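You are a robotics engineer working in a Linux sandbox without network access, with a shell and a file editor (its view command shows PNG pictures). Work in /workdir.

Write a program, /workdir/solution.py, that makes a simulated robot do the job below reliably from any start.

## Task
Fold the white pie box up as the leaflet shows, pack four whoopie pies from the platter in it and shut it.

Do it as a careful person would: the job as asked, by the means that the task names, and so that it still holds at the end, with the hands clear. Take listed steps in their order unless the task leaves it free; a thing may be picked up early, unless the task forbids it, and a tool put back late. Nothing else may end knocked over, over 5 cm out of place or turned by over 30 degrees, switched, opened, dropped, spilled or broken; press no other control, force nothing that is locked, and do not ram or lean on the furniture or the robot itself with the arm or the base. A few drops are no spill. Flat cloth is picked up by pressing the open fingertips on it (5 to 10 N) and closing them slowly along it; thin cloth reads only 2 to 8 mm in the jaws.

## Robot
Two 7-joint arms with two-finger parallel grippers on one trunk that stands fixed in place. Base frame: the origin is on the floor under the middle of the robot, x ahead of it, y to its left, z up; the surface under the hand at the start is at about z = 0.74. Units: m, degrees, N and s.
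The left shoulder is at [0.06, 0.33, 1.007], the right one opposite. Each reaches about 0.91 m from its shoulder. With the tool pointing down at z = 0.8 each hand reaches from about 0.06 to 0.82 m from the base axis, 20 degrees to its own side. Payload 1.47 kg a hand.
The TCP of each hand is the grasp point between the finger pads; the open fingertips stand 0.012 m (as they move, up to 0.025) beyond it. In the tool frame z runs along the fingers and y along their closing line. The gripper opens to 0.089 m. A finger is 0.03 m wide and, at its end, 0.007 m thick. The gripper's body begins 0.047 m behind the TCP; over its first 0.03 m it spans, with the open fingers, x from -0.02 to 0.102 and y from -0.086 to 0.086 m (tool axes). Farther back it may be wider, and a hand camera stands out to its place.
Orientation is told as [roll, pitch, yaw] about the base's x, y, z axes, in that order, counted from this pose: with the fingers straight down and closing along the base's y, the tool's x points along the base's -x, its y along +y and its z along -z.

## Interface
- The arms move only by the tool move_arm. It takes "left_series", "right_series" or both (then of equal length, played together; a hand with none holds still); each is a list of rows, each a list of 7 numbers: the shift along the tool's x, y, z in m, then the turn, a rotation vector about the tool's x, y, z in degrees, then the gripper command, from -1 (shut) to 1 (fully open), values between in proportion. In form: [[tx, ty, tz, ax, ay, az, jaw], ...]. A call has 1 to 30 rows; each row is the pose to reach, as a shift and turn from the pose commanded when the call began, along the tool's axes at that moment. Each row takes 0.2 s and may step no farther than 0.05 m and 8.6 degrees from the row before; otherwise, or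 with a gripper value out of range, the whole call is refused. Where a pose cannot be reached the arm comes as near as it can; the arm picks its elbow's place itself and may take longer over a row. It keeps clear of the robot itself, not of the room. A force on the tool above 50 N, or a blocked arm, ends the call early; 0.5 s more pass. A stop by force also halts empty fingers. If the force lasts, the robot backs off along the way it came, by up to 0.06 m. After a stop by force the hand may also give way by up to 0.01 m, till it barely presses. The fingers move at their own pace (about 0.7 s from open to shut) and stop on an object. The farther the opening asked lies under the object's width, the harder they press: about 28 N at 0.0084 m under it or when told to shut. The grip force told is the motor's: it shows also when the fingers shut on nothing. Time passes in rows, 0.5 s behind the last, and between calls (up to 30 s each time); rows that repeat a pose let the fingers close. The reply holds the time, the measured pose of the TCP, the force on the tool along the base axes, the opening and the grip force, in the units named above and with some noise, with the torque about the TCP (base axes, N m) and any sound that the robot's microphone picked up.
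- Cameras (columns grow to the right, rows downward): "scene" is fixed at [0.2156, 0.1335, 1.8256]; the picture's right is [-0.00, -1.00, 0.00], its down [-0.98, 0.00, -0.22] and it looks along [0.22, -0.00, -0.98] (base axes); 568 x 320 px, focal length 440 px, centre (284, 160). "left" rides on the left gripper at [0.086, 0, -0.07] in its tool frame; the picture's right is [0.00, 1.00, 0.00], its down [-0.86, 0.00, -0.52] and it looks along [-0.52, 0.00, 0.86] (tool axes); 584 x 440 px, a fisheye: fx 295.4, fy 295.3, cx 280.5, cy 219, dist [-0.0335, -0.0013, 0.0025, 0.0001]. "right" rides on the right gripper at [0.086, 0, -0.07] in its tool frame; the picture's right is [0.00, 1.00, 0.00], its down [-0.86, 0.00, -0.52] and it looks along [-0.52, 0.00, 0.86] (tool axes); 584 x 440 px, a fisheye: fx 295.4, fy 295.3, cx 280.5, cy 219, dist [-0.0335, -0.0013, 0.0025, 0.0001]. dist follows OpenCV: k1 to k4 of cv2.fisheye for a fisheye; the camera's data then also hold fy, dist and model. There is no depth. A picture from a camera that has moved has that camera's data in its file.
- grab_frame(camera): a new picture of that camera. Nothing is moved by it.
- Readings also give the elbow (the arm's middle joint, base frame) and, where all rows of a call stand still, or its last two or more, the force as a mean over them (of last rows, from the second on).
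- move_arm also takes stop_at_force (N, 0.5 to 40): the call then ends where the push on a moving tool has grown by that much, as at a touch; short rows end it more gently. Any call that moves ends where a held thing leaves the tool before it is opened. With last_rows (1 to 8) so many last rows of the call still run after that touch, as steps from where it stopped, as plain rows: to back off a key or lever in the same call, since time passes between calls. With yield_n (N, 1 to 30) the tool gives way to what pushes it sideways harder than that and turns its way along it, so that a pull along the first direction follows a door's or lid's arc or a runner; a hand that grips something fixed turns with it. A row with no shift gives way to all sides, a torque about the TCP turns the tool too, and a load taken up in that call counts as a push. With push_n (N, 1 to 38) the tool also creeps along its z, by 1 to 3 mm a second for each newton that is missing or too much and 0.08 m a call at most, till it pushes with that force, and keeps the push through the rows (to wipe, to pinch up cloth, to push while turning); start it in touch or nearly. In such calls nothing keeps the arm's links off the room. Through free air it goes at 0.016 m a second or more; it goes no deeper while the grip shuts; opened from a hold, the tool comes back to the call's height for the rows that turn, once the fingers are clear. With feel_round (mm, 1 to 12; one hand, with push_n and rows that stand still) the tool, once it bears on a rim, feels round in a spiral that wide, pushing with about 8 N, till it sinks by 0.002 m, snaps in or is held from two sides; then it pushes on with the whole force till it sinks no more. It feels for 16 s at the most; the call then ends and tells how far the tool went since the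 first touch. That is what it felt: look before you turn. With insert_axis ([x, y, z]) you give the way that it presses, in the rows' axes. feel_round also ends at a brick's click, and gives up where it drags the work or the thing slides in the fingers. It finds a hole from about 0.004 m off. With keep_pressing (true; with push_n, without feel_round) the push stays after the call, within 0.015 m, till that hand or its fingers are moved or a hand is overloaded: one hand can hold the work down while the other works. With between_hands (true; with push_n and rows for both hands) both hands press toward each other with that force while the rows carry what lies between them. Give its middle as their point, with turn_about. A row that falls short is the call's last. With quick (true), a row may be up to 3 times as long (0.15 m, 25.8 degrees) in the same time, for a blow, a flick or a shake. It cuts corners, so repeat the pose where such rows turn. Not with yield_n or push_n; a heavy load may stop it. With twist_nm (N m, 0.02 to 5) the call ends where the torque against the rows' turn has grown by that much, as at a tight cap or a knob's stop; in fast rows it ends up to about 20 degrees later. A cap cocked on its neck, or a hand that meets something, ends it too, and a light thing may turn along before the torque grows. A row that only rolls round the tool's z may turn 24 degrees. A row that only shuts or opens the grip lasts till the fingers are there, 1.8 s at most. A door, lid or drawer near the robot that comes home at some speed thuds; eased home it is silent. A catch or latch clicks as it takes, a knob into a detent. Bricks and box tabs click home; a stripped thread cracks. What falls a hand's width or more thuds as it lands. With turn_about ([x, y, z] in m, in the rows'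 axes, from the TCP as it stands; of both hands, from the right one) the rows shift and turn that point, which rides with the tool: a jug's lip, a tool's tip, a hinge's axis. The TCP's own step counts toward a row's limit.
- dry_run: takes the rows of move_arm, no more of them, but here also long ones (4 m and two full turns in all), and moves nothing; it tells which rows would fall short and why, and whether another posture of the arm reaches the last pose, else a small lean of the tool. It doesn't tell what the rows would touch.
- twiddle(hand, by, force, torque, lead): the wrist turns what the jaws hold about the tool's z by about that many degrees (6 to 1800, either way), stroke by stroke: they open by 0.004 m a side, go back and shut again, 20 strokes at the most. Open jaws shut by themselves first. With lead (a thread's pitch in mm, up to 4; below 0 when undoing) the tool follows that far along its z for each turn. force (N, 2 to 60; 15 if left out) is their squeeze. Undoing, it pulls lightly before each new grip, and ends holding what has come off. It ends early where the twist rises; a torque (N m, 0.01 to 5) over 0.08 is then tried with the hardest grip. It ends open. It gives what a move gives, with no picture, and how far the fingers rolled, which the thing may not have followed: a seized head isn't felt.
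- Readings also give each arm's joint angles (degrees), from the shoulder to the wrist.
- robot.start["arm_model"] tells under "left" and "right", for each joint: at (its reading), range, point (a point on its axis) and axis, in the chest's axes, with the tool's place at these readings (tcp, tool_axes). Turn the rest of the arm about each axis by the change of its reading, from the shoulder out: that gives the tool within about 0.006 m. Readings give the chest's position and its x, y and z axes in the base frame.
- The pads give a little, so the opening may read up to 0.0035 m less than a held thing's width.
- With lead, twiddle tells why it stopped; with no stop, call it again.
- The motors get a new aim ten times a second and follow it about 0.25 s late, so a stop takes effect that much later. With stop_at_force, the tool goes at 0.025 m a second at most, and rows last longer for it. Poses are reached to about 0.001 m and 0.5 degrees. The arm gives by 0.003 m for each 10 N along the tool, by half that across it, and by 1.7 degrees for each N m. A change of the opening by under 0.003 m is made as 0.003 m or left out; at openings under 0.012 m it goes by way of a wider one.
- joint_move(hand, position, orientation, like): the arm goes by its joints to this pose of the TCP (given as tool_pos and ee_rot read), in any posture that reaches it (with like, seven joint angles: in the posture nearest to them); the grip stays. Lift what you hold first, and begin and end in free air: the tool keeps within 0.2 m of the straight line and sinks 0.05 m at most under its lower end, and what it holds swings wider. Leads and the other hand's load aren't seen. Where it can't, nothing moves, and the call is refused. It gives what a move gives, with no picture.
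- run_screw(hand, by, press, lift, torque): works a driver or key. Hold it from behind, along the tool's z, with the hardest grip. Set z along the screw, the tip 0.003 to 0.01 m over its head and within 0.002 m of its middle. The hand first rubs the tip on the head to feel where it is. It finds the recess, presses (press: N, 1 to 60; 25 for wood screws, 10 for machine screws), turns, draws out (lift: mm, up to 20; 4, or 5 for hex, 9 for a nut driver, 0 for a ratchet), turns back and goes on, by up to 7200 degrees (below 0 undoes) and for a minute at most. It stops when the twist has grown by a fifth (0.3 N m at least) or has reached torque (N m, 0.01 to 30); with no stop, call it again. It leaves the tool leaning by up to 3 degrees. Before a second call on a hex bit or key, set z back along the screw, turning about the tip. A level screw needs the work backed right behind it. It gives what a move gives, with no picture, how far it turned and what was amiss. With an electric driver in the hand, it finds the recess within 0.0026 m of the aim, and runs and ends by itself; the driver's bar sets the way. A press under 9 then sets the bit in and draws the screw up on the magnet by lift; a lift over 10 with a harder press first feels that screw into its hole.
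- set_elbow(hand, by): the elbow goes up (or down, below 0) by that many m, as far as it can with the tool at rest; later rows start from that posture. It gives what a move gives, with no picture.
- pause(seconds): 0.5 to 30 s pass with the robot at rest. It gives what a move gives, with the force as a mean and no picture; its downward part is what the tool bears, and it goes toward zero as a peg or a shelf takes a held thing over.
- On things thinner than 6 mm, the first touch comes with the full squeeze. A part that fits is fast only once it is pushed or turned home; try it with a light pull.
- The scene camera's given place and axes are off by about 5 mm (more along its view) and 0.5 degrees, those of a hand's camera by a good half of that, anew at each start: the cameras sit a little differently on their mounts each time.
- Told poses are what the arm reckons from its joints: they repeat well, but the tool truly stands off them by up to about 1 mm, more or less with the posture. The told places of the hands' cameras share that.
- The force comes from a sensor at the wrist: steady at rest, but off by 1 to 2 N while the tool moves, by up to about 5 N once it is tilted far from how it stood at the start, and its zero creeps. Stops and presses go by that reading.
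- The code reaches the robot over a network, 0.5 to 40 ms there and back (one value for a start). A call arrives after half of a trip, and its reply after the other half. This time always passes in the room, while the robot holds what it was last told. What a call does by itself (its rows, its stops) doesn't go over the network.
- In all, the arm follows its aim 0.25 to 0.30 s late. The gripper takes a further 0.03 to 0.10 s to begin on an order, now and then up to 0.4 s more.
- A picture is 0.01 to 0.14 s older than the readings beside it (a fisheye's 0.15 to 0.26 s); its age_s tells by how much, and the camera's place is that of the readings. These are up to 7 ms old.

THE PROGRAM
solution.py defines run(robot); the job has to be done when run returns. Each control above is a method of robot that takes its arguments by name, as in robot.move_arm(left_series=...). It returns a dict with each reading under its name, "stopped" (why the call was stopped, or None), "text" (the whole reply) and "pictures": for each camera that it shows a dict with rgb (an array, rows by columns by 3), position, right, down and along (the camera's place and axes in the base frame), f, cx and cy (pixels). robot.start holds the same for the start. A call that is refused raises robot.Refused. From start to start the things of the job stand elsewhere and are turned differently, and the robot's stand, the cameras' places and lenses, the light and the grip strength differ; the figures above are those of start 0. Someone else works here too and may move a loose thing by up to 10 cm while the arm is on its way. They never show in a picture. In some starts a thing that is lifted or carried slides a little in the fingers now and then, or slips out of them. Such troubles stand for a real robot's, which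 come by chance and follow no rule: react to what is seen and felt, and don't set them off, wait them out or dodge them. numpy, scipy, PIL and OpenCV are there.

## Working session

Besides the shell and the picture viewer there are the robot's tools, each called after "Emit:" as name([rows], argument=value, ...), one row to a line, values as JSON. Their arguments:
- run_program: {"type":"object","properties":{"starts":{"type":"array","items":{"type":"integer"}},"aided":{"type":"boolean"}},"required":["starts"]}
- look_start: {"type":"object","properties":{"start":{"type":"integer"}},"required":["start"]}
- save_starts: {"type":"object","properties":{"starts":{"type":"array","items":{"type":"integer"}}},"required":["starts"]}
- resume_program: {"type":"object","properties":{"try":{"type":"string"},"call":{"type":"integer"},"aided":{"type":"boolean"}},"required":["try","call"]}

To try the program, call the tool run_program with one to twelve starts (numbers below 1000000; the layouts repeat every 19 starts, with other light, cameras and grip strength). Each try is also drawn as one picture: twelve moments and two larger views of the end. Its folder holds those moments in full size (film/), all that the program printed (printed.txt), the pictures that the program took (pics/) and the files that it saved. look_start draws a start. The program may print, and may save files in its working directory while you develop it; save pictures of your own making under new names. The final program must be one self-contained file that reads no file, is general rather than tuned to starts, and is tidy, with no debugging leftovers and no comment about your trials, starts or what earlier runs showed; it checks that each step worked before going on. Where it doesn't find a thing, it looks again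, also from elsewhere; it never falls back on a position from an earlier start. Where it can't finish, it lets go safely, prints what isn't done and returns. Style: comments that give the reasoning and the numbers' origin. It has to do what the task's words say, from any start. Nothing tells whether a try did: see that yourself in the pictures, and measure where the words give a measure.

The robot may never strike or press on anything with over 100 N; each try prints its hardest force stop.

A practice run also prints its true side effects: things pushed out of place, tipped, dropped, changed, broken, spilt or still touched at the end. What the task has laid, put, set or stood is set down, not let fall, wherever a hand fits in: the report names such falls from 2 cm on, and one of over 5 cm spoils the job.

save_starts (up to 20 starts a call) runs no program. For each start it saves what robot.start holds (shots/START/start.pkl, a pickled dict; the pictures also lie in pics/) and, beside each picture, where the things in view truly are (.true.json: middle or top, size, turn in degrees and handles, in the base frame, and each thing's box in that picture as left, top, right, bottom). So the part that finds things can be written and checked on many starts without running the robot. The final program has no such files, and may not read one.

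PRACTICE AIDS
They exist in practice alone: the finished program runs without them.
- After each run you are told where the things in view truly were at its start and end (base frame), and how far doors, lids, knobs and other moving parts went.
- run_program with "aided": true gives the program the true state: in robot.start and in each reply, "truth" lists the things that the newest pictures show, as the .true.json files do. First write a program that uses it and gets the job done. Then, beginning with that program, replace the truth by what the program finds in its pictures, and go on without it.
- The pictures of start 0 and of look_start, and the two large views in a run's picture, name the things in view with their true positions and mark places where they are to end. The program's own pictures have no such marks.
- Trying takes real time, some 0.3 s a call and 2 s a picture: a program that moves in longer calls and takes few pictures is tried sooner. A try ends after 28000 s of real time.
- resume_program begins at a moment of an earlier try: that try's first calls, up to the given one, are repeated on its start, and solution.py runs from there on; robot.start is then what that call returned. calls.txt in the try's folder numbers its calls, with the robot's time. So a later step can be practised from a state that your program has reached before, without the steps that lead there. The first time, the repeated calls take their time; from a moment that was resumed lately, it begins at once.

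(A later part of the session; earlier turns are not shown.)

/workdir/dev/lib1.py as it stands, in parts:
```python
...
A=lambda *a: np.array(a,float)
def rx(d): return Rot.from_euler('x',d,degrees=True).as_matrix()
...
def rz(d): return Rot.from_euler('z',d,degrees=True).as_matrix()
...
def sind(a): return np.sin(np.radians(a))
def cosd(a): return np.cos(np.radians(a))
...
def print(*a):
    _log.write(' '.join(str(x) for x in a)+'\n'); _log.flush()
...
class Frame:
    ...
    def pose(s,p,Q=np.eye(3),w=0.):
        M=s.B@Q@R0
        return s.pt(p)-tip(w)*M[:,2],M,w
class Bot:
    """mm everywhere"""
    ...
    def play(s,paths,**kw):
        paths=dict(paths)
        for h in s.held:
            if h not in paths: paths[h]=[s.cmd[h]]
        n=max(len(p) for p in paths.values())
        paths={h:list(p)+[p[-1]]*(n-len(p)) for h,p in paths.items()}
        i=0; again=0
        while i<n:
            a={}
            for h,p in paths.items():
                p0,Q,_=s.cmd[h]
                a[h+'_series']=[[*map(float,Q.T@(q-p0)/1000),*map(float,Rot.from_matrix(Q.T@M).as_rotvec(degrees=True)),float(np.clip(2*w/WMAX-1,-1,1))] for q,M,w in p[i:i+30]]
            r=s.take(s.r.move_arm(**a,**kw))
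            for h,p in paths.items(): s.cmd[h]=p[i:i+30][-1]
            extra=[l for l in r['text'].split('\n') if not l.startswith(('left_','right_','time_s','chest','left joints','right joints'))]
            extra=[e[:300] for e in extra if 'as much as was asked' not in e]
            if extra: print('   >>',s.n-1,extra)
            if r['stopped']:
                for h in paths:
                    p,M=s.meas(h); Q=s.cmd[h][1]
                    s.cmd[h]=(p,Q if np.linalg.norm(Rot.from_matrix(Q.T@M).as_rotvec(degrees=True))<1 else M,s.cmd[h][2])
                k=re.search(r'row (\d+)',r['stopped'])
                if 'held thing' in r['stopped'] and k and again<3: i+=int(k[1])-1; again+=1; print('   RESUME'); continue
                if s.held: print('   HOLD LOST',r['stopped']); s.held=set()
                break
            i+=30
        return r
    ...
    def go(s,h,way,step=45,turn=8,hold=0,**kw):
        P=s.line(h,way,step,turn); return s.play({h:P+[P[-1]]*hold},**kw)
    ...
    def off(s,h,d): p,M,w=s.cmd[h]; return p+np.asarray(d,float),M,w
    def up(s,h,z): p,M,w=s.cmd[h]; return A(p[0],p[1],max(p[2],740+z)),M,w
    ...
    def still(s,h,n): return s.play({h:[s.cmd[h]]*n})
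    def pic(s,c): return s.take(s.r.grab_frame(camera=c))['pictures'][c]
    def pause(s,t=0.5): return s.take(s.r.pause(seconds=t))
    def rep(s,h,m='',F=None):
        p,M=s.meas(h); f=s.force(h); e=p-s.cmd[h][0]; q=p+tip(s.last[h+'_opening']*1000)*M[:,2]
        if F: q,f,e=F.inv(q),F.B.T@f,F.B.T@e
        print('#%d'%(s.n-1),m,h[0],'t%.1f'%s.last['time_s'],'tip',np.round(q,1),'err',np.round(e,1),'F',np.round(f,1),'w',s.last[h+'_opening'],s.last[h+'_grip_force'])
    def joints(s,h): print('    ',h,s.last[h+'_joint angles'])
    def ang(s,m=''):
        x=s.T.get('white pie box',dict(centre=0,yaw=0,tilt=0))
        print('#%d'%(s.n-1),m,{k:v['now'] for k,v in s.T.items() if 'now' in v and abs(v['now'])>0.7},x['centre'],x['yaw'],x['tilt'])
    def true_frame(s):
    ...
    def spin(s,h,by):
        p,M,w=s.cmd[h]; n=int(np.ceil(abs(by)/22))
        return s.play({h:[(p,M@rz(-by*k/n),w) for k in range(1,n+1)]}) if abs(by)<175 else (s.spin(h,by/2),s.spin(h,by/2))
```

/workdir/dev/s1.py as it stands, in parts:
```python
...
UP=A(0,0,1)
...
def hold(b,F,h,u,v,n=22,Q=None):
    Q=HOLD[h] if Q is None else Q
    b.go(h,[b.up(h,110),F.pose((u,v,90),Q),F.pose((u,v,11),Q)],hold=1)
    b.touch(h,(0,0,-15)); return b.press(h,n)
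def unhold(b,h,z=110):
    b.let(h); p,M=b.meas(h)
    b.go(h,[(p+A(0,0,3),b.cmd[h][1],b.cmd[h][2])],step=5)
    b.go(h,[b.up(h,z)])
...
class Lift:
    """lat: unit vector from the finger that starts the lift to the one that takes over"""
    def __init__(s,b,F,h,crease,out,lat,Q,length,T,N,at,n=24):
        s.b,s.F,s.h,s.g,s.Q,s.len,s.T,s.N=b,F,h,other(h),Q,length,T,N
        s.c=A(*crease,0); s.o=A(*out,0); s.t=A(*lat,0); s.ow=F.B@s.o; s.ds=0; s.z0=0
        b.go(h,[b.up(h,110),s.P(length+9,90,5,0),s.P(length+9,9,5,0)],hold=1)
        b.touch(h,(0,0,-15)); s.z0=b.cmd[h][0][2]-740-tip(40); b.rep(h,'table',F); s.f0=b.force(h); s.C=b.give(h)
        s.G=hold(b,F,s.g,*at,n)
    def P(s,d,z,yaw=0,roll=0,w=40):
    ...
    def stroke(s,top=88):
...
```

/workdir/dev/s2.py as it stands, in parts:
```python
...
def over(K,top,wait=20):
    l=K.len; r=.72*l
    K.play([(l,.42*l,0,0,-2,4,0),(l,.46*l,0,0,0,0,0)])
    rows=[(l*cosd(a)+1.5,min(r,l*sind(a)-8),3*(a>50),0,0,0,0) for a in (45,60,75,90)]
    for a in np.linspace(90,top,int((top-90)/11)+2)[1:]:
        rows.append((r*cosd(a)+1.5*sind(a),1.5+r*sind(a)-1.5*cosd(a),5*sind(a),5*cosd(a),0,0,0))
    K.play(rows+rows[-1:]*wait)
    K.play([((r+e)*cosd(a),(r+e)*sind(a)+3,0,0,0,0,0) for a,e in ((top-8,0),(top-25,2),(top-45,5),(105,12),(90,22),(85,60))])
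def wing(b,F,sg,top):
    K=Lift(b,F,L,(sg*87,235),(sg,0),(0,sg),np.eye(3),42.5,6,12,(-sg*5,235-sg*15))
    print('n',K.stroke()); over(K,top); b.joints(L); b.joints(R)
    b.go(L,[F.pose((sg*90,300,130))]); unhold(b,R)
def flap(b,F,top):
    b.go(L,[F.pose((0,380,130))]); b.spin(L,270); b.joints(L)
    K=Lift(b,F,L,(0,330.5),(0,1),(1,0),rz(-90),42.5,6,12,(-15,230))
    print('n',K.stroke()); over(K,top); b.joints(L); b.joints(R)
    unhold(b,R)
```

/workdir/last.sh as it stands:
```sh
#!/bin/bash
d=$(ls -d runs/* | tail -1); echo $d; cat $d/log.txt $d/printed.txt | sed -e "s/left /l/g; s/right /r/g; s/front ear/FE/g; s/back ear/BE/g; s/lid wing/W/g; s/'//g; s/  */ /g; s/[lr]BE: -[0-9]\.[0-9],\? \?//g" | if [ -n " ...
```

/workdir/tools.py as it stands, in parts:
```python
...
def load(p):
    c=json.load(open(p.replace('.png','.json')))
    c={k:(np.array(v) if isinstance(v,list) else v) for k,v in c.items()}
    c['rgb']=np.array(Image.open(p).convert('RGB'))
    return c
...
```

View /workdir/runs/029_start0/film.png

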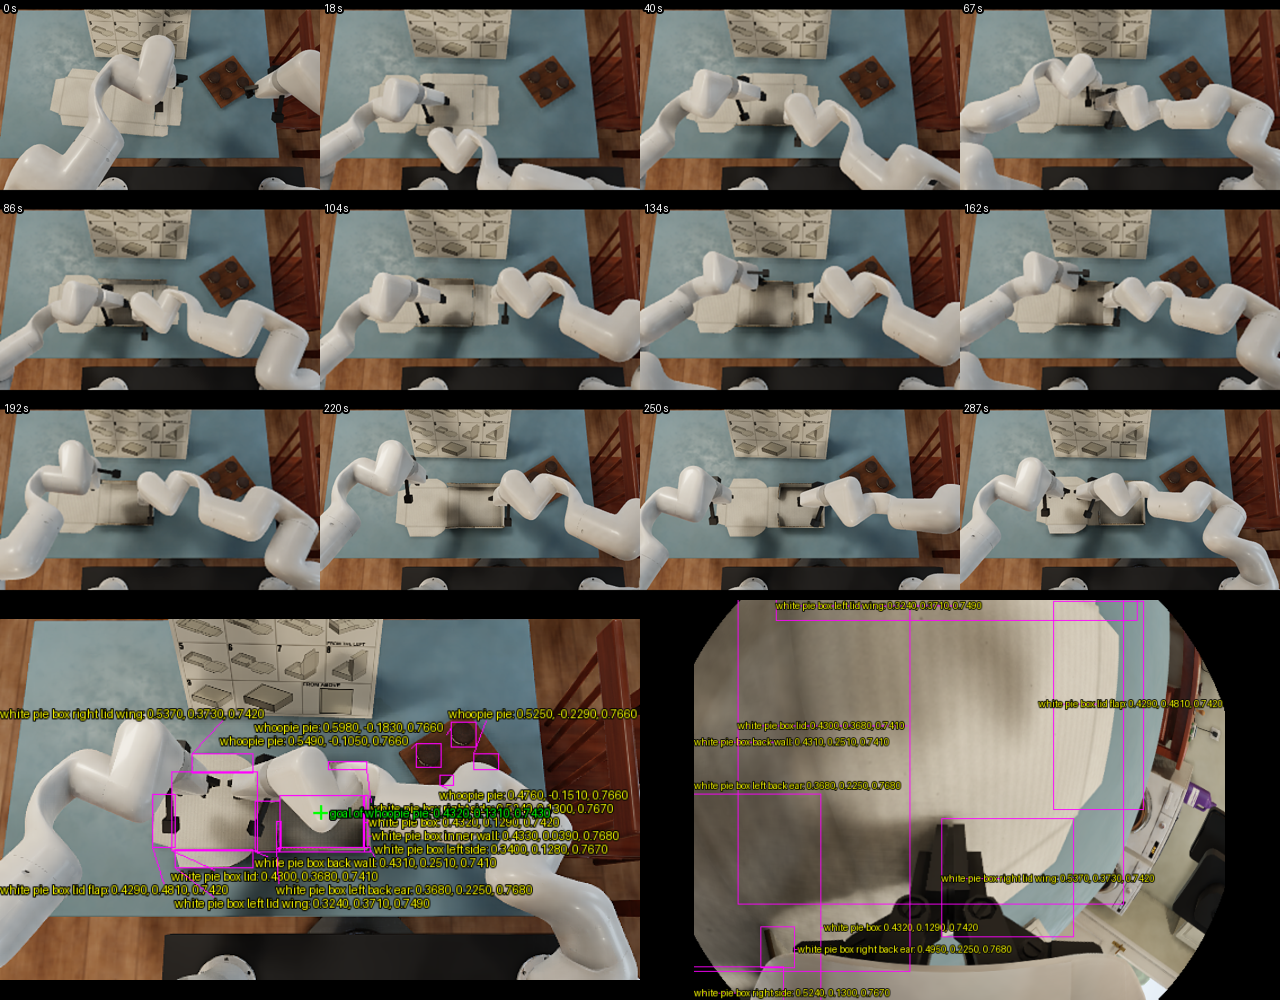

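```bash
cd /workdir; python - <<'E'
import json,glob,numpy as np
for s in range(19):
    T={}
    for f in glob.glob(f'shots/{s}/pics/*.true.json'):
        t=json.load(open(f)); t=t['things'] if isinstance(t,dict) else t
        for x in t: T.setdefault(x['name'],x)
    g=lambda n:(T[n]['centre'][:2],T[n]['yaw']) if n in T else None
    print(s,'box',g('white pie box'),'plat',g('platter'),'leaf',g('leaflet'))
print(T['leaflet'],T.keys())
E
ls dev
```

```text
0 box ([0.443, 0.244], -5.0) plat ([0.537, -0.167], 32.0) leaf ([0.745, 0.223], -92.0)
1 box ([0.485, 0.202], 11.0) plat ([0.541, -0.171], 60.0) leaf None
2 box ([0.391, 0.222], 20.0) plat ([0.522, -0.137], -58.0) leaf ([0.687, 0.251], -88.0)
3 box ([0.388, 0.124], -21.0) plat ([0.406, -0.27], -147.0) leaf ([0.768, 0.185], -95.0)
4 box ([0.506, 0.218], 0.0) plat ([0.494, -0.193], -25.0) leaf None
5 box ([0.464, 0.189], -18.0) plat ([0.37, -0.131], -64.0) leaf None
6 box ([0.363, 0.136], 11.0) plat ([0.451, -0.199], 4.0) leaf None
7 box ([0.48, 0.09], -9.0) plat None leaf None
8 box ([0.417, 0.252], 23.0) plat ([0.555, -0.122], -119.0) leaf ([0.763, 0.341], -74.0)
9 box ([0.414, 0.171], -3.0) plat ([0.544, -0.127], 95.0) leaf None
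10 box ([0.45, 0.097], -14.0) plat ([0.472, -0.279], -116.0) leaf None
11 box ([0.404, 0.21], -22.0) plat ([0.554, -0.201], -129.0) leaf None
12 box ([0.414, 0.116], -30.0) plat ([0.449, -0.258], 32.0) leaf None
13 box ([0.492, 0.208], 20.0) plat ([0.505, -0.187], -92.0) leaf None
14 box ([0.448, 0.243], 27.0) plat ([0.439, -0.153], -156.0) leaf None
15 box ([0.387, 0.213], -7.0) plat ([0.357, -0.147], -88.0) leaf ([0.696, 0.299], -90.0)
16 box ([0.414, 0.165], 0.0) plat ([0.44, -0.174], -20.0) leaf None
17 box ([0.504, 0.289], -2.0) plat ([0.617, -0.12], -91.0) leaf None
18 box ([0.373, 0.286], -17.0) plat ([0.422, -0.133], -151.0) leaf ([0.734, 0.229], -75.0)
{'name': 'leaflet', 'centre': [0.734, 0.229, 0.873], 'size': [0.42, 0.193, 0.265], 'yaw': -75.0, 'tilt': 0, 'foot_top_z': [0.74, 1.005], 'box': [248, 0, 385, 104]} dict_keys(['white pie box', 'whoopie pie', 'white pie box inside', 'white pie box right front ear', 'platter', 'white pie box front wall', 'white pie box right side', 'white pie box wall top', 'white pie box inner wall', 'white pie box left front ear', 'white pie box right back ear', 'white pie box left side', 'leaflet'])
e1.py
e2.py
e3.py
kin.py
lib0.py
lib1.py
r.py
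r0.py
s1.py
s2.py
```

```bash
cd /workdir; sed -n '146,153p' runs/029_start0/calls.txt; python - <<'E'
s=open('dev/s1.py').read()
s=s.replace("def __init__(s,b,F,h,crease,out,lat,Q,length,T,N,at,n=24):","def __init__(s,b,F,h,crease,out,lat,Q,length,T,N,at,n=24,QH=None):").replace("s.G=hold(b,F,s.g,*at,n)","s.G=hold(b,F,s.g,*at,n,QH)")
open('dev/s1.py','w').write(s)
s=open('dev/s2.py').read()
i=s.index('def wing')
s=s[:i]+'''def wing(b,F,sg,top):
    K=Lift(b,F,L,(sg*87,245),(sg,0),(0,1),np.eye(3),42.5,6,12,(-sg*22,228),24,rx(42)@rz(180*(sg<0)))
    print('n',K.stroke()); over(K,top); b.joints(L); b.joints(R)
    b.go(L,[F.pose((sg*100,340,130))]); unhold(b,R); b.go(R,[F.pose((0,60,130),rz(180*(sg<0)))])
def flap(b,F,top):
    b.go(L,[F.pose((0,380,130))]); b.spin(L,270); b.joints(L)
    K=Lift(b,F,L,(0,330.5),(0,1),(1,0),rz(-90),42.5,6,12,(-15,225),24,rx(42))
    print('n',K.stroke()); over(K,top); b.joints(L); b.joints(R)
    unhold(b,R); b.go(R,[F.pose((0,60,130))])
'''
open('dev/s2.py','w').write(s)
E
cat > dev/r.py <<'E'
def run(robot):
    b=Bot(robot); b.pic('scene')
    F=b.true_frame(); b.go(R,[F.pose((0,0,130))]); b.spin(R,-180)
    wing(b,F,-1,160); b.pic('scene'); b.pause(); b.ang('WING DONE'); F=b.true_frame(); b.spin(R,180)
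    wing(b,F,1,160); b.pic('scene'); b.pause(); b.ang('WING DONE'); F=b.true_frame()
    flap(b,F,172); b.pic('scene'); b.pause(); b.ang('FLAP DONE')
E
sed -i "s/                if s.held: print('   HOLD LOST',r\['stopped'\]); s.held=set()/                if 'limit' in r['stopped']: raise RuntimeError(r['stopped'])\n&/" dev/lib1.py
cat dev/lib1.py dev/s1.py dev/s2.py dev/r.py > solution.py
```

```text
146 247.3 s move_arm
147 248.4 s move_arm
148 250.1 s move_arm
149 250.1 s grab_frame
150 251.1 s pause
151 254.0 s move_arm
152 255.3 s move_arm
153 257.9 s move_arm
```

Emit:
resume_program(try="029_start0", call=150, aided=true)

```text
start 0: the program ran to its end; ended at 370 s after 62 calls; force stops 0; side effects: none; picture: runs/030_start0/film.png
truly, at the start (base frame, m): white pie box middle [0.443, 0.244, 0.741], turned -5.0 degrees; whoopie pie middle [0.549, -0.105, 0.766], turned 172.0 degrees; white pie box inside top [0.443, 0.246, 0.743], turned -5.0 degrees; whoopie pie middle [0.598, -0.183, 0.766], turned 102.0 degrees; whoopie pie middle [0.476, -0.151, 0.766], turned -118.0 degrees; whoopie pie middle [0.525, -0.229, 0.766], turned 32.0 degrees; white pie box front wall middle [0.431, 0.122, 0.741], turned to -0.0 degrees (shut 90.0, open 0.0); white pie box wall top middle [0.428, 0.093, 0.741], turned to -0.0 degrees (shut 90.0, open 0.0); platter middle [0.537, -0.167, 0.746], turned 32.0 degrees; white pie box inner wall middle [0.426, 0.065, 0.741], turned to 0.0 degrees (shut 90.0, open 0.0); white pie box right front ear middle [0.548, 0.111, 0.741], turned to -0.0 degrees (shut 90.0, open 0.0); white pie box left front ear middle [0.315, 0.133, 0.741], turned to -0.0 degrees (shut 90.0, open 0.0); white pie box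 right side middle [0.559, 0.233, 0.741], turned to 0.0 degrees (shut 90.0, open 0.0); white pie box left side middle [0.326, 0.255, 0.741], turned to 0.0 degrees (shut 90.0, open 0.0); white pie box back wall middle [0.454, 0.366, 0.741], turned to -0.0 degrees (shut 90.0, open 0.0); leaflet middle [0.745, 0.223, 0.873], turned -92.0 degrees
truly, at the end (base frame, m): white pie box middle [0.421, 0.129, 0.742], turned 0.0 degrees; whoopie pie middle [0.549, -0.105, 0.766], turned 172.0 degrees; white pie box inside top [0.421, 0.131, 0.743], turned 0.0 degrees; whoopie pie middle [0.598, -0.183, 0.766], turned 102.0 degrees; whoopie pie middle [0.476, -0.151, 0.766], turned -118.0 degrees; whoopie pie middle [0.525, -0.229, 0.766], turned 32.0 degrees; white pie box lid flap middle [0.421, 0.456, 0.762], turned to 100.1 degrees (shut 90.0, open 0.0); white pie box right back ear middle [0.484, 0.226, 0.768], turned to 83.5 degrees (shut 90.0, open 0.0); white pie box left back ear middle [0.357, 0.226, 0.768], turned to 84.3 degrees (shut 90.0, open 0.0); white pie box lid middle [0.421, 0.369, 0.741], turned to 0.0 degrees (shut 90.0, open 0.0); white pie box back wall middle [0.421, 0.252, 0.742], turned to -0.0 degrees (shut 90.0, open 0.0); white pie box right side middle [0.513, 0.129, 0.767], turned to 88.9 degrees (shut 90.0, open 0.0); white pie box left side middle [0.329, 0.13, 0.767], turned to 88.9 degrees (shut 90.0, open 0.0); white pie box right lid wing middle [0.507, 0.372, 0.762], turned to 92.6 degrees (shut 90.0, open 0.0); white pie box left lid wing middle [0.335, 0.372, 0.762], turned to 92.1 degrees (shut 90.0, open 0.0); white pie box wall top middle [0.42, 0.036, 0.793], turned to 84.4 degrees (shut 90.0, open 0.0)
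truly, parts that move: white pie box front wall turns from 90 (shut) to 0 (open) degrees: -0 at the start, -0 to 89.5 on the way, 89.5 at the end; white pie box wall top turns from 90 (shut) to 0 (open) degrees: -0 at the start, -0 to 85.3 on the way, 84.4 at the end; white pie box inner wall turns from 90 (shut) to 0 (open) degrees: 0 at the start, 0 to 95.3 on the way, 94.8 at the end; white pie box right front ear turns from 90 (shut) to 0 (open) degrees: -0 at the start, -0 to 89.6 on the way, 89.6 at the end; white pie box left front ear turns from 90 (shut) to 0 (open) degrees: -0 at the start, -0 to 89.6 on the way, 89.6 at the end; white pie box right side turns from 90 (shut) to 0 (open) degrees: 0 at the start, 0 to 88.9 on the way, 88.9 at the end; white pie box left side turns from 90 (shut) to 0 (open) degrees: 0 at the start, 0 to 88.9 on the way, 88.9 at the end; white pie box back wall turns from 90 (shut) to 0 (open) degrees: -0 at the start, -0.1 to 0.1 on the way, -0 at the end
```

```bash
cd /workdir; ./last.sh 200 x
```

```text
runs/030_start0
#6 table l t259.8 tip [-156.5 247. 0.4] err [0. 0. 0.] F [-0.2 0.2 1.2] w 0.0402 0.2
#9 press r t266.1 tip [443.6 358. 746.1] err [ 5.6 5.9 24.3] F [ 0.8 0.3 23.2] w 0.0 22.7
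#10 lift l t267.9 tip [-147.2 244.9 0.4] err [-5.3 -1.4 -1. ] F [-12.2 0.4 3.7] w 0.0402 0.0
#10 {rBE: 83.5, lBE: 84.4, } [0.421, 0.131, 0.742] 0.0 0
 ds -0.009901438281472228
#11 lift l t273.2 tip [-105.2 245.3 33.4] err [-1.4 -0.3 0.4] F [-3.1 0.6 1.6] w 0.0398 0.0
#11 {lW: 90.1, rBE: 83.5, lBE: 84.4, } [0.421, 0.131, 0.742] 0.0 0
#12 lift l t274.9 tip [-145.7 244.8 16.5] err [ 0.2 -0.2 0.2] F [0.2 1.1 0.3] w 0.0402 0.1
#12 {lW: 44.2, rBE: 83.5, lBE: 84.4, } [0.421, 0.131, 0.742] 0.0 0
n 2.9023043179446937
#13 lift l t275.8 tip [-144.5 245. 19.9] err [ 0.1 0. -0. ] F [ 0.4 0.6 -0.4] w 0.0 23.1
#13 {lW: 44.2, rBE: 83.5, lBE: 84.4, } [0.421, 0.131, 0.742] 0.0 0
#15 lift l t283.1 tip [-74. 244.5 13.5] err [-0.2 -0.4 1. ] F [-2.3 1.9 3.1] w 0.0 22.2
#15 {lW: 159.4, rBE: 83.5, lBE: 84.4, } [0.421, 0.131, 0.742] 0.0 0
#16 lift l t285.5 tip [-109.6 244.8 93.5] err [ 0.4 -0.2 -0.1] F [ 0.5 0.6 -0.4] w 0.0 22.2
#16 {lW: 92.1, rBE: 83.5, lBE: 84.4, } [0.421, 0.131, 0.742] 0.0 0
 l[41.2, -54.2, -54.6, 163.5, -46.8, 64.9, -154.4]
 r[39.8, 62.6, 27.5, 77.2, 24.3, 9.4, 23.3]
#22 WING DONE {rBE: 83.5, lBE: 84.3, lW: 92.1, } [0.421, 0.13, 0.742] 0.0 0
#26 table l t299.3 tip [156.5 242.3 1.1] err [0. 0. 0.] F [0.8 0.7 0.1] w 0.0402 0.0
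#29 press r t304.8 tip [399.3 357. 746. ] err [ 4. 6.6 22.8] F [ 0.7 0.7 22.3] w 0.0 22.6
#30 lift l t306.5 tip [147.7 246. 1.4] err [7.1 1.1 4.8] F [12.5 -0. 2. ] w 0.0402 0.0
#30 {lW: 92.1, lBE: 84.3, rBE: 83.5, } [0.421, 0.13, 0.742] 0.0 0
 ds 0.39846169055578556
#31 lift l t311.8 tip [105.7 246.8 33.4] err [2.2 1.7 1.9] F [5.1 0.6 1.1] w 0.0402 0.1
#31 {rW: 90.2, lW: 92.1, lBE: 84.3, rBE: 83.5, } [0.421, 0.13, 0.742] 0.0 0
#32 lift l t313.6 tip [145.7 245.5 17.5] err [-0.4 0.5 0.5] F [0.5 0.7 0. ] w 0.0402 0.1
#32 {rW: 44.0, lW: 92.1, lBE: 84.3, rBE: 83.5, } [0.421, 0.13, 0.742] 0.0 0
n 4.300470787968043
#33 lift l t314.6 tip [145. 246.1 21. ] err [0.1 1. 0.4] F [1. 0.5 0.1] w 0.0 22.8
#33 {rW: 44.0, lW: 92.1, lBE: 84.3, rBE: 83.5, } [0.421, 0.13, 0.742] 0.0 0
#35 lift l t321.9 tip [ 73.7 245.7 13.8] err [1.5 0.5 2.3] F [ 3.3 -0.7 2.5] w 0.0 22.4
#35 {rW: 160.3, lW: 92.1, lBE: 84.3, rBE: 83.5, } [0.421, 0.13, 0.742] 0.0 0
#36 lift l t324.4 tip [109.6 246.5 93.8] err [-0.7 1.4 -0.5] F [ 0.1 0.2 -0.3] w 0.0 22.6
#36 {lW: 92.1, rW: 92.6, lBE: 84.3, rBE: 83.5, } [0.421, 0.13, 0.742] 0.0 0
 l[102.2, -37.8, -100.2, 122.1, -44.8, 59.2, -154.5]
 r[30.7, 64.8, 37.2, 85.8, -23.4, 3.4, -117.8]
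#42 WING DONE {rBE: 83.5, lBE: 84.3, rW: 92.6, } [0.421, 0.13, 0.742] 0.0 0
 l[18.5, -9.5, -44.0, 137.0, -9.0, 50.0, 69.8]
#47 table l t339.9 tip [ 1.3 401. -0.1] err [0. 0. 0.] F [0.2 0.7 0.7] w 0.0402 0.2
#50 press r t345.4 tip [406.3 355.1 746. ] err [ 3.9 6.3 22.8] F [ 1.9 1.6 21.7] w 0.0 22.2
#51 lift l t347.2 tip [ -0.3 390.2 0.2] err [0. 7. 2.8] F [-0.9 13.1 3.9] w 0.0402 0.5
#51 {lW: 92.1, rW: 92.6, lBE: 84.3, rBE: 83.5, } [0.421, 0.13, 0.742] 0.0 0
 ds -0.3931288992522168
#52 lift l t352.5 tip [ -0.8 347.9 32.3] err [-0.8 2. 1.2] F [1.1 4.4 1. ] w 0.0402 0.1
#52 {lid flap: 92.5, lW: 92.1, rW: 92.6, lBE: 84.3, rBE: 83.5, } [0.421, 0.13, 0.742] 0.0 0
#53 lift l t354.2 tip [ 0.3 389. 16. ] err [0.1 0.1 0.2] F [ 1.1 0.3 -0.3] w 0.0402 0.0
#53 {lid flap: 45.1, lW: 92.1, rW: 92.6, lBE: 84.3, rBE: 83.5, } [0.421, 0.13, 0.742] 0.0 0
n 3.7047315150734095
#54 lift l t355.1 tip [ -0.7 387.7 19.2] err [-0.8 0.1 -0.2] F [ 0.3 0.2 -0.8] w 0.0 23.3
#54 {lid flap: 45.1, lW: 92.1, rW: 92.6, lBE: 84.3, rBE: 83.5, } [0.421, 0.13, 0.742] 0.0 0
#56 lift l t362.6 tip [ -2.1 313.5 6.8] err [-1. -0.4 2. ] F [1.2 1.7 3.6] w 0.0 21.5
#56 {lid flap: 172.0, lW: 92.1, rW: 92.6, lBE: 84.3, rBE: 83.5, } [0.421, 0.13, 0.742] 0.0 0
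#57 lift l t364.3 tip [ -0.7 352.8 93.9] err [-0.9 -0.2 0.8] F [ 0.9 0.4 -0.2] w 0.0 22.8
#57 {lW: 92.1, lid flap: 100.2, rW: 92.6, lBE: 84.3, rBE: 83.5, } [0.421, 0.13, 0.742] 0.0 0
 l[19.9, -6.9, -42.9, 142.3, -6.8, 42.7, 71.4]
 r[29.3, 65.8, 38.5, 84.9, -25.9, 4.3, -117.0]
#62 FLAP DONE {lid flap: 100.1, rBE: 83.5, lBE: 84.3, rW: 92.6, lW: 92.1, } [0.421, 0.129, 0.742] 0.0 0
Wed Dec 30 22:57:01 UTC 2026
```

```bash
cd /workdir; tail -1 runs/030_start0/calls.txt; cat >> dev/s2.py <<'E'
def lid_up(b,F):
    K=Lift(b,F,L,(0,96.5),(0,1),(1,0),rz(-90),235.5,1.4,5,(0,10),20)
    print('n',K.stroke()); b.joints(L); b.joints(R)
    b.go(L,[F.pose((0,310,200),rz(-90),40)]); b.ang('up')
    unhold(b,R); b.go(R,[F.pose((0,-150,130))])
def shut(b,F):
    t=-30; Y=A(0,cosd(t),sind(t))
    def P(a,g,r):
        n=A(0,sind(a+g),-cosd(a+g)); p=A(0,96.5+51.2*cosd(a),1.5+51.2*sind(a))+r*A(0,cosd(a+g),sind(a+g))+1.5*n
        return F.pose(p+n*7*abs(Y@n),rx(t),0)
    b.go(R,[F.pose((0,-125,100),rx(35)),F.pose((0,-115,22),rx(35)),F.pose((0,-104.5,22),rx(35))])
    b.go(L,[F.pose((0,330,220),rx(t)),P(35,0,165)]); b.joints(L)
    for a,g,r in ((50,0,165),(65,0,164),(80,0,162),(90,0,160),(90,15,158),(90,30,157),(90,45,156),(90,60,155),(90,70,155),(90,76,155),(90,80,155),(90,85,155),(90,88,155),(90,90,155),(90,91,155),(90,92,155)):
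        b.go(L,[P(a,g,r)],step=15,hold=1); b.rep(L,'a%d g%d'%(a,g),F); b.ang()
        if g in (45,70,80,90): b.pic('right')
    b.rep(R,'stop',F)
    b.still(L,15); b.rep(L,'held',F); b.ang()
    b.go(L,[b.off(L,(0,0,10))],step=3,hold=2); b.ang('10'); b.go(L,[b.up(L,200)],step=15,hold=2); b.ang('free')
E
cat > dev/r.py <<'E'
def run(robot):
    b=Bot(robot); b.pic('scene')
    F=b.true_frame(); lid_up(b,F); b.spin(L,-270); b.pic('scene'); b.pause(); b.ang('LID UP'); F=b.true_frame()
    shut(b,F); b.go(R,[b.off(R,(0,-20,0)),F.pose((0,-150,150))]); b.pic('scene'); b.pause(5); b.ang('SHUT')
E
cat dev/lib1.py dev/s1.py dev/s2.py dev/r.py > solution.py
```

```text
212 370.4 s pause
```

Emit:
resume_program(try="030_start0", call=212, aided=true)

```text
start 0: the program ran to its end; ended at 440 s after 46 calls; force stops 0; side effects: none; picture: runs/031_start0/film.png
truly, at the start (base frame, m): white pie box middle [0.443, 0.244, 0.741], turned -5.0 degrees; whoopie pie middle [0.549, -0.105, 0.766], turned 172.0 degrees; white pie box inside top [0.443, 0.246, 0.743], turned -5.0 degrees; whoopie pie middle [0.598, -0.183, 0.766], turned 102.0 degrees; whoopie pie middle [0.476, -0.151, 0.766], turned -118.0 degrees; whoopie pie middle [0.525, -0.229, 0.766], turned 32.0 degrees; white pie box front wall middle [0.431, 0.122, 0.741], turned to -0.0 degrees (shut 90.0, open 0.0); white pie box wall top middle [0.428, 0.093, 0.741], turned to -0.0 degrees (shut 90.0, open 0.0); platter middle [0.537, -0.167, 0.746], turned 32.0 degrees; white pie box inner wall middle [0.426, 0.065, 0.741], turned to 0.0 degrees (shut 90.0, open 0.0); white pie box right front ear middle [0.548, 0.111, 0.741], turned to -0.0 degrees (shut 90.0, open 0.0); white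 pie box left front ear middle [0.315, 0.133, 0.741], turned to -0.0 degrees (shut 90.0, open 0.0); white pie box right side middle [0.559, 0.233, 0.741], turned to 0.0 degrees (shut 90.0, open 0.0); white pie box left side middle [0.326, 0.255, 0.741], turned to 0.0 degrees (shut 90.0, open 0.0); white pie box back wall middle [0.454, 0.366, 0.741], turned to -0.0 degrees (shut 90.0, open 0.0); leaflet middle [0.745, 0.223, 0.873], turned -92.0 degrees
truly, at the end (base frame, m): white pie box middle [0.42, 0.128, 0.741], turned 0.0 degrees; whoopie pie middle [0.549, -0.105, 0.766], turned 172.0 degrees; white pie box inside top [0.42, 0.13, 0.743], turned 0.0 degrees; whoopie pie middle [0.598, -0.183, 0.766], turned 102.0 degrees; whoopie pie middle [0.476, -0.151, 0.766], turned -118.0 degrees; whoopie pie middle [0.525, -0.229, 0.766], turned 32.0 degrees; white pie box wall top middle [0.42, 0.035, 0.793], turned to 84.4 degrees (shut 90.0, open 0.0); white pie box front wall middle [0.42, 0.032, 0.767], turned to 89.5 degrees (shut 90.0, open 0.0); white pie box inner wall middle [0.42, 0.039, 0.768], turned to 94.8 degrees (shut 90.0, open 0.0); white pie box right front ear middle [0.482, 0.035, 0.768], turned to 89.6 degrees (shut 90.0, open 0.0); white pie box left front ear middle [0.357, 0.035, 0.768], turned to 89.6 degrees (shut 90.0, open 0.0); white pie box left side middle [0.328, 0.129, 0.767], turned to 88.9 degrees (shut 90.0, open 0.0); white pie box right side middle [0.512, 0.128, 0.767], turned to 88.9 degrees (shut 90.0, open 0.0); white pie box left back ear middle [0.357, 0.225, 0.768], turned to 84.3 degrees (shut 90.0, open 0.0); white pie box right back ear middle [0.484, 0.225, 0.768], turned to 83.5 degrees (shut 90.0, open 0.0);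 platter middle [0.537, -0.167, 0.746], turned 32.0 degrees
truly, parts that move: white pie box front wall turns from 90 (shut) to 0 (open) degrees: -0 at the start, -0 to 89.5 on the way, 89.5 at the end; white pie box wall top turns from 90 (shut) to 0 (open) degrees: -0 at the start, -0 to 84.4 on the way, 84.4 at the end; white pie box inner wall turns from 90 (shut) to 0 (open) degrees: 0 at the start, 0 to 94.8 on the way, 94.8 at the end; white pie box right front ear turns from 90 (shut) to 0 (open) degrees: -0 at the start, -0 to 89.6 on the way, 89.6 at the end; white pie box left front ear turns from 90 (shut) to 0 (open) degrees: -0 at the start, -0 to 89.6 on the way, 89.6 at the end; white pie box right side turns from 90 (shut) to 0 (open) degrees: 0 at the start, 0 to 88.9 on the way, 88.9 at the end; white pie box left side turns from 90 (shut) to 0 (open) degrees: 0 at the start, 0 to 88.9 on the way, 88.9 at the end; white pie box back wall turns from 90 (shut) to 0 (open) degrees: -0 at the start, -0 to 73.3 on the way, 19.9 at the end
```

```bash
cd /workdir; ./last.sh 200 x
```

```text
runs/031_start0
#3 table l t373.2 tip [ 0.3 358.7 -0.2] err [0. 0. 0.] F [0.2 0.3 0.2] w 0.0402 0.4
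#6 press r t378.7 tip [421.2 139.2 744.2] err [ 3.5 4. 10.9] F [ 1. 2.8 15. ] w 0.0 22.4
#7 lift l t380.5 tip [ -1.4 348.5 -0. ] err [-0.8 2.1 1.7] F [0.3 5. 2.4] w 0.0402 0.1
#7 {lid flap: 100.1, lBE: 84.3, rBE: 83.5} [0.421, 0.13, 0.741] 0.0 0
 ds -0.8742411155625254
#9 lift l t390.1 tip [ -2.5 120.5 224.8] err [-2.3 0. 0.4] F [ 0.8 1.2 -0.3] w 0.0402 0.6
#9 {lid flap: 100.1, lid: 19.8, back wall: 73.3, rBE: 88.3} [0.42, 0.129, 0.741] 0.0 0
#10 lift l t391.8 tip [ -2. 307.1 134.9] err [-1.9 0.6 0.4] F [ 0.5 0.8 -0.3] w 0.0402 0.1
#10 {lid flap: 100.1, lBE: 84.4, rBE: 83.6, lid: 6.6} [0.42, 0.129, 0.741] 0.0 0
n 0.902911482282842
 l[27.9, -8.6, -41.7, 134.5, -9.5, 60.0, 76.6]
 r[-0.4, 45.3, 45.0, 124.8, -16.6, -0.8, -134.1]
#11 up {lid flap: 100.1, lBE: 84.4, rBE: 83.6, back wall: 21.7} [0.42, 0.129, 0.741] 0.0 0
#18 LID UP {lid flap: 100.1, lid: 4.9, rW: 92.6, lW: 92.1, } [0.42, 0.129, 0.741] 0.0 0
 l[69.2, -84.4, -80.1, 131.6, -51.2, 82.7, -159.8]
#21 a50 g0 l t407.1 tip [ -1.6 242.1 162.2] err [-1.6 0.2 0.5] F [0.4 1.8 0.4] w 0.0 22.0
#21 {lid flap: 100.5, lid: 4.6, lW: 92.1, rW: 92.6, } [0.42, 0.128, 0.741] 0.0 0
#22 a65 g0 l t408.6 tip [ -1.7 195.4 193.8] err [-1.7 0.2 0.9] F [0.1 1.6 0.8] w 0.0 23.1
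#22 {lid flap: 100.5, lid: 4.6, lW: 92.1, rW: 92.6} [0.42, 0.128, 0.741] 0.0 0
#23 a80 g0 l t410.1 tip [ -1.9 142.2 210.3] err [-1.9 0.7 0.3] F [0.2 1.6 0.6] w 0.0 22.0
#23 {lid flap: 100.5, lid: 4.6, lW: 92.1, rW: 92.6} [0.42, 0.128, 0.741] 0.0 0
#24 a90 g0 l t411.4 tip [ -3. 104.6 213.2] err [-3. 0.5 0.5] F [0.3 1.4 0.6] w 0.0 22.3
#24 {lW: 92.1, lid: 4.6, rW: 92.6, lBE: 84.3} [0.42, 0.128, 0.741] 0.0 0
#25 a90 g15 l t412.7 tip [ -2. 62.1 207.5] err [-2. 0.2 0.5] F [0.4 1.4 0.5] w 0.0 23.0
#25 {lBE: 84.3, rBE: 83.5, back wall: 19.9, lW: 92.1} [0.42, 0.128, 0.741] 0.0 0
#26 a90 g30 l t414.1 tip [ -2.8 22.8 191. ] err [-2.8 0.4 -0.1] F [0.5 1.5 0.1] w 0.0 22.9
#26 {lBE: 84.3, rBE: 83.5, back wall: 19.9, lW: 92.1} [0.42, 0.128, 0.741] 0.0 0
#27 a90 g45 l t415.4 tip [ -2.9 -11.4 165.6] err [-3. 0. 0.3] F [0.5 1.6 0.8] w 0.0 22.8
#27 {lBE: 84.3, rBE: 83.5, back wall: 19.9, lid: 4.6} [0.42, 0.128, 0.741] 0.0 0
#29 a90 g60 l t416.7 tip [ -2.5 -36.4 131.3] err [-2.5 0.5 -0.2] F [0.2 1.7 0.7] w 0.0 22.1
#29 {lBE: 84.3, rBE: 83.5, back wall: 19.9} [0.42, 0.128, 0.741] 0.0 0
#30 a90 g70 l t417.9 tip [ -2.8 -48. 108.1] err [-2.8 0.2 -0.1] F [0.2 1.6 0.8] w 0.0 22.9
#30 {lBE: 84.3, rBE: 83.5, back wall: 19.9} [0.42, 0.128, 0.741] 0.0 0
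#32 a90 g76 l t419.0 tip [ -2.8 -52.9 93.7] err [-2.9 0.1 0.2] F [0.1 1.7 0.7] w 0.0 22.6
#32 {lBE: 84.3, rBE: 83.5, back wall: 19.9} [0.42, 0.128, 0.741] 0.0 0
#33 a90 g80 l t419.9 tip [ -2.8 -54.9 84. ] err [-2.9 0.6 0.6] F [0.5 1.7 0.6] w 0.0 22.9
#33 {lBE: 84.3, rBE: 83.5, back wall: 19.9} [0.42, 0.128, 0.741] 0.0 0
#35 a90 g85 l t420.9 tip [ -2.5 -57. 71. ] err [-2.5 0.5 0.4] F [0.4 1.4 0.7] w 0.0 22.7
#35 {lBE: 84.3, rBE: 83.5, back wall: 19.9} [0.42, 0.128, 0.741] 0.0 0
#36 a90 g88 l t421.8 tip [ -2.7 -58.2 63.7] err [-2.7 0.1 0.8] F [0.3 1.5 0.8] w 0.0 22.6
#36 {lBE: 84.3, rBE: 83.5, back wall: 19.9} [0.42, 0.128, 0.741] 0.0 0
#37 a90 g90 l t422.7 tip [ -2.8 -58.1 57.8] err [-2.8 0.5 0.1] F [0.2 2.1 0.4] w 0.0 23.2
#37 {lBE: 84.3, rBE: 83.5, back wall: 19.9} [0.42, 0.128, 0.741] 0.0 0
#39 a90 g91 l t423.6 tip [ -2.8 -58.4 55.9] err [-2.8 0.2 0.8] F [0.3 1.8 0.6] w 0.0 23.1
#39 {lBE: 84.3, rBE: 83.5, back wall: 19.9} [0.42, 0.128, 0.741] 0.0 0
#40 a90 g92 l t424.6 tip [ -3. -58.4 52.7] err [-3. 0.2 0.2] F [0.2 1.9 0.6] w 0.0 22.6
#40 {lBE: 84.3, rBE: 83.5, back wall: 19.9} [0.42, 0.128, 0.741] 0.0 0
#40 stop r t424.6 tip [ -0.3 -105. 21.4] err [-0.3 -0.5 -0.6] F [ 0. -0.5 -0.1] w 0.0 22.1
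#41 held l t428.1 tip [ -3.1 -58.3 52.7] err [-3.1 0.3 0.2] F [0.3 1.9 0.5] w 0.0 23.1
#41 {lBE: 84.3, rBE: 83.5, back wall: 19.9} [0.42, 0.128, 0.741] 0.0 0
#42 10 {lBE: 84.3, rBE: 83.5, back wall: 19.9} [0.42, 0.128, 0.741] 0.0 0
#43 free {lBE: 84.3, rBE: 83.5, back wall: 19.9} [0.42, 0.128, 0.741] 0.0 0
#46 SHUT {lBE: 84.3, rBE: 83.5, back wall: 19.9} [0.42, 0.128, 0.741] 0.0 0
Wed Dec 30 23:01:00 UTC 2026
```

```bash
cd /workdir; sed -n '228,232p' runs/031_start0/calls.txt; python - <<'E'
s=open('dev/s2.py').read()
s=s.replace("b.go(L,[F.pose((0,330,220),rx(t)),P(35,0,165)]); b.joints(L)","b.go(L,[F.pose((0,360,200),rx(t)),F.pose((0,350,35),rx(t)),P(8,0,168)]); b.joints(L)")
s=s.replace("((50,0,165),","((20,0,168),(35,0,166),(50,0,165),")
open('dev/s2.py','w').write(s)
s=open('dev/lib1.py').read()
s=s.replace("            s.T={}\n            for x in t:","            s.T={}; s.seen=[x['name'] for x in t]\n            for x in t:")
open('dev/lib1.py','w').write(s)
E
cat > dev/r.py <<'E'
def run(robot):
    b=Bot(robot); b.pic('scene'); F=b.true_frame()
    shut(b,F); b.go(R,[b.off(R,(0,-20,0)),F.pose((0,-150,150))]); b.go(L,[F.pose((0,260,200))]); b.pic('scene'); b.pause(5); b.ang('SHUT')
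E
cat dev/lib1.py dev/s1.py dev/s2.py dev/r.py > solution.py
```

```text
228 400.5 s move_arm
229 400.5 s grab_frame
230 401.5 s pause
231 403.6 s move_arm
232 405.5 s move_arm
```

Emit:
resume_program(try="031_start0", call=230, aided=true)

```text
start 0: the program ran to its end; ended at 445 s after 32 calls; force stops 0; side effects: none; picture: runs/032_start0/film.png
truly, at the start (base frame, m): white pie box middle [0.443, 0.244, 0.741], turned -5.0 degrees; whoopie pie middle [0.549, -0.105, 0.766], turned 172.0 degrees; white pie box inside top [0.443, 0.246, 0.743], turned -5.0 degrees; whoopie pie middle [0.598, -0.183, 0.766], turned 102.0 degrees; whoopie pie middle [0.476, -0.151, 0.766], turned -118.0 degrees; whoopie pie middle [0.525, -0.229, 0.766], turned 32.0 degrees; white pie box front wall middle [0.431, 0.122, 0.741], turned to -0.0 degrees (shut 90.0, open 0.0); white pie box wall top middle [0.428, 0.093, 0.741], turned to -0.0 degrees (shut 90.0, open 0.0); platter middle [0.537, -0.167, 0.746], turned 32.0 degrees; white pie box inner wall middle [0.426, 0.065, 0.741], turned to 0.0 degrees (shut 90.0, open 0.0); white pie box right front ear middle [0.548, 0.111, 0.741], turned to -0.0 degrees (shut 90.0, open 0.0); white pie box left front ear middle [0.315, 0.133, 0.741], turned to -0.0 degrees (shut 90.0, open 0.0); white pie box right side middle [0.559, 0.233, 0.741], turned to 0.0 degrees (shut 90.0, open 0.0); white pie box left side middle [0.326, 0.255, 0.741], turned to 0.0 degrees (shut 90.0, open 0.0); white pie box back wall middle [0.454, 0.366, 0.741], turned to -0.0 degrees (shut 90.0, open 0.0); leaflet middle [0.745, 0.223, 0.873], turned -92.0 degrees
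truly, at the end (base frame, m): white pie box middle [0.421, 0.129, 0.741], turned 0.0 degrees; whoopie pie middle [0.549, -0.105, 0.766], turned 172.0 degrees; white pie box inside top [0.421, 0.131, 0.743], turned 0.0 degrees; whoopie pie middle [0.598, -0.183, 0.766], turned 102.0 degrees; whoopie pie middle [0.476, -0.151, 0.766], turned -118.0 degrees; whoopie pie middle [0.525, -0.229, 0.766], turned 32.0 degrees; white pie box lid flap middle [0.421, 0.307, 0.947], turned to 95.9 degrees (shut 90.0, open 0.0); white pie box wall top middle [0.42, 0.035, 0.793], turned to 84.3 degrees (shut 90.0, open 0.0); white pie box lid middle [0.421, 0.298, 0.855], turned to 39.0 degrees (shut 90.0, open 0.0); white pie box front wall middle [0.42, 0.032, 0.767], turned to 89.5 degrees (shut 90.0, open 0.0); white pie box inner wall middle [0.42, 0.039, 0.768], turned to 94.9 degrees (shut 90.0, open 0.0); white pie box right lid wing middle [0.507, 0.28, 0.865], turned to 92.4 degrees (shut 90.0, open 0.0); white pie box left lid wing middle [0.334, 0.28, 0.865], turned to 92.0 degrees (shut 90.0, open 0.0); white pie box left side middle [0.329, 0.129, 0.767], turned to 89.3 degrees (shut 90.0, open 0.0); white pie box right side middle [0.512, 0.129, 0.767], turned to 89.2 degrees (shut 90.0, open 0.0); platter middle [0.537, -0.167, 0.746], turned 32.0 degrees
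truly, parts that move: white pie box front wall turns from 90 (shut) to 0 (open) degrees: -0 at the start, -0 to 90.5 on the way, 89.5 at the end; white pie box wall top turns from 90 (shut) to 0 (open) degrees: -0 at the start, -0 to 84.4 on the way, 84.3 at the end; white pie box inner wall turns from 90 (shut) to 0 (open) degrees: 0 at the start, 0 to 94.9 on the way, 94.9 at the end; white pie box right front ear turns from 90 (shut) to 0 (open) degrees: -0 at the start, -0 to -0 on the way, -0 at the end; white pie box left front ear turns from 90 (shut) to 0 (open) degrees: -0 at the start, -0 to 90.4 on the way, 89.6 at the end; white pie box right side turns from 90 (shut) to 0 (open) degrees: 0 at the start, 0 to 89.3 on the way, 89.2 at the end; white pie box left side turns from 90 (shut) to 0 (open) degrees: 0 at the start, 0 to 89.3 on the way, 89.3 at the end; white pie box back wall turns from 90 (shut) to 0 (open) degrees: -0 at the start, -0 to 90.5 on the way, 32.1 at the end
```

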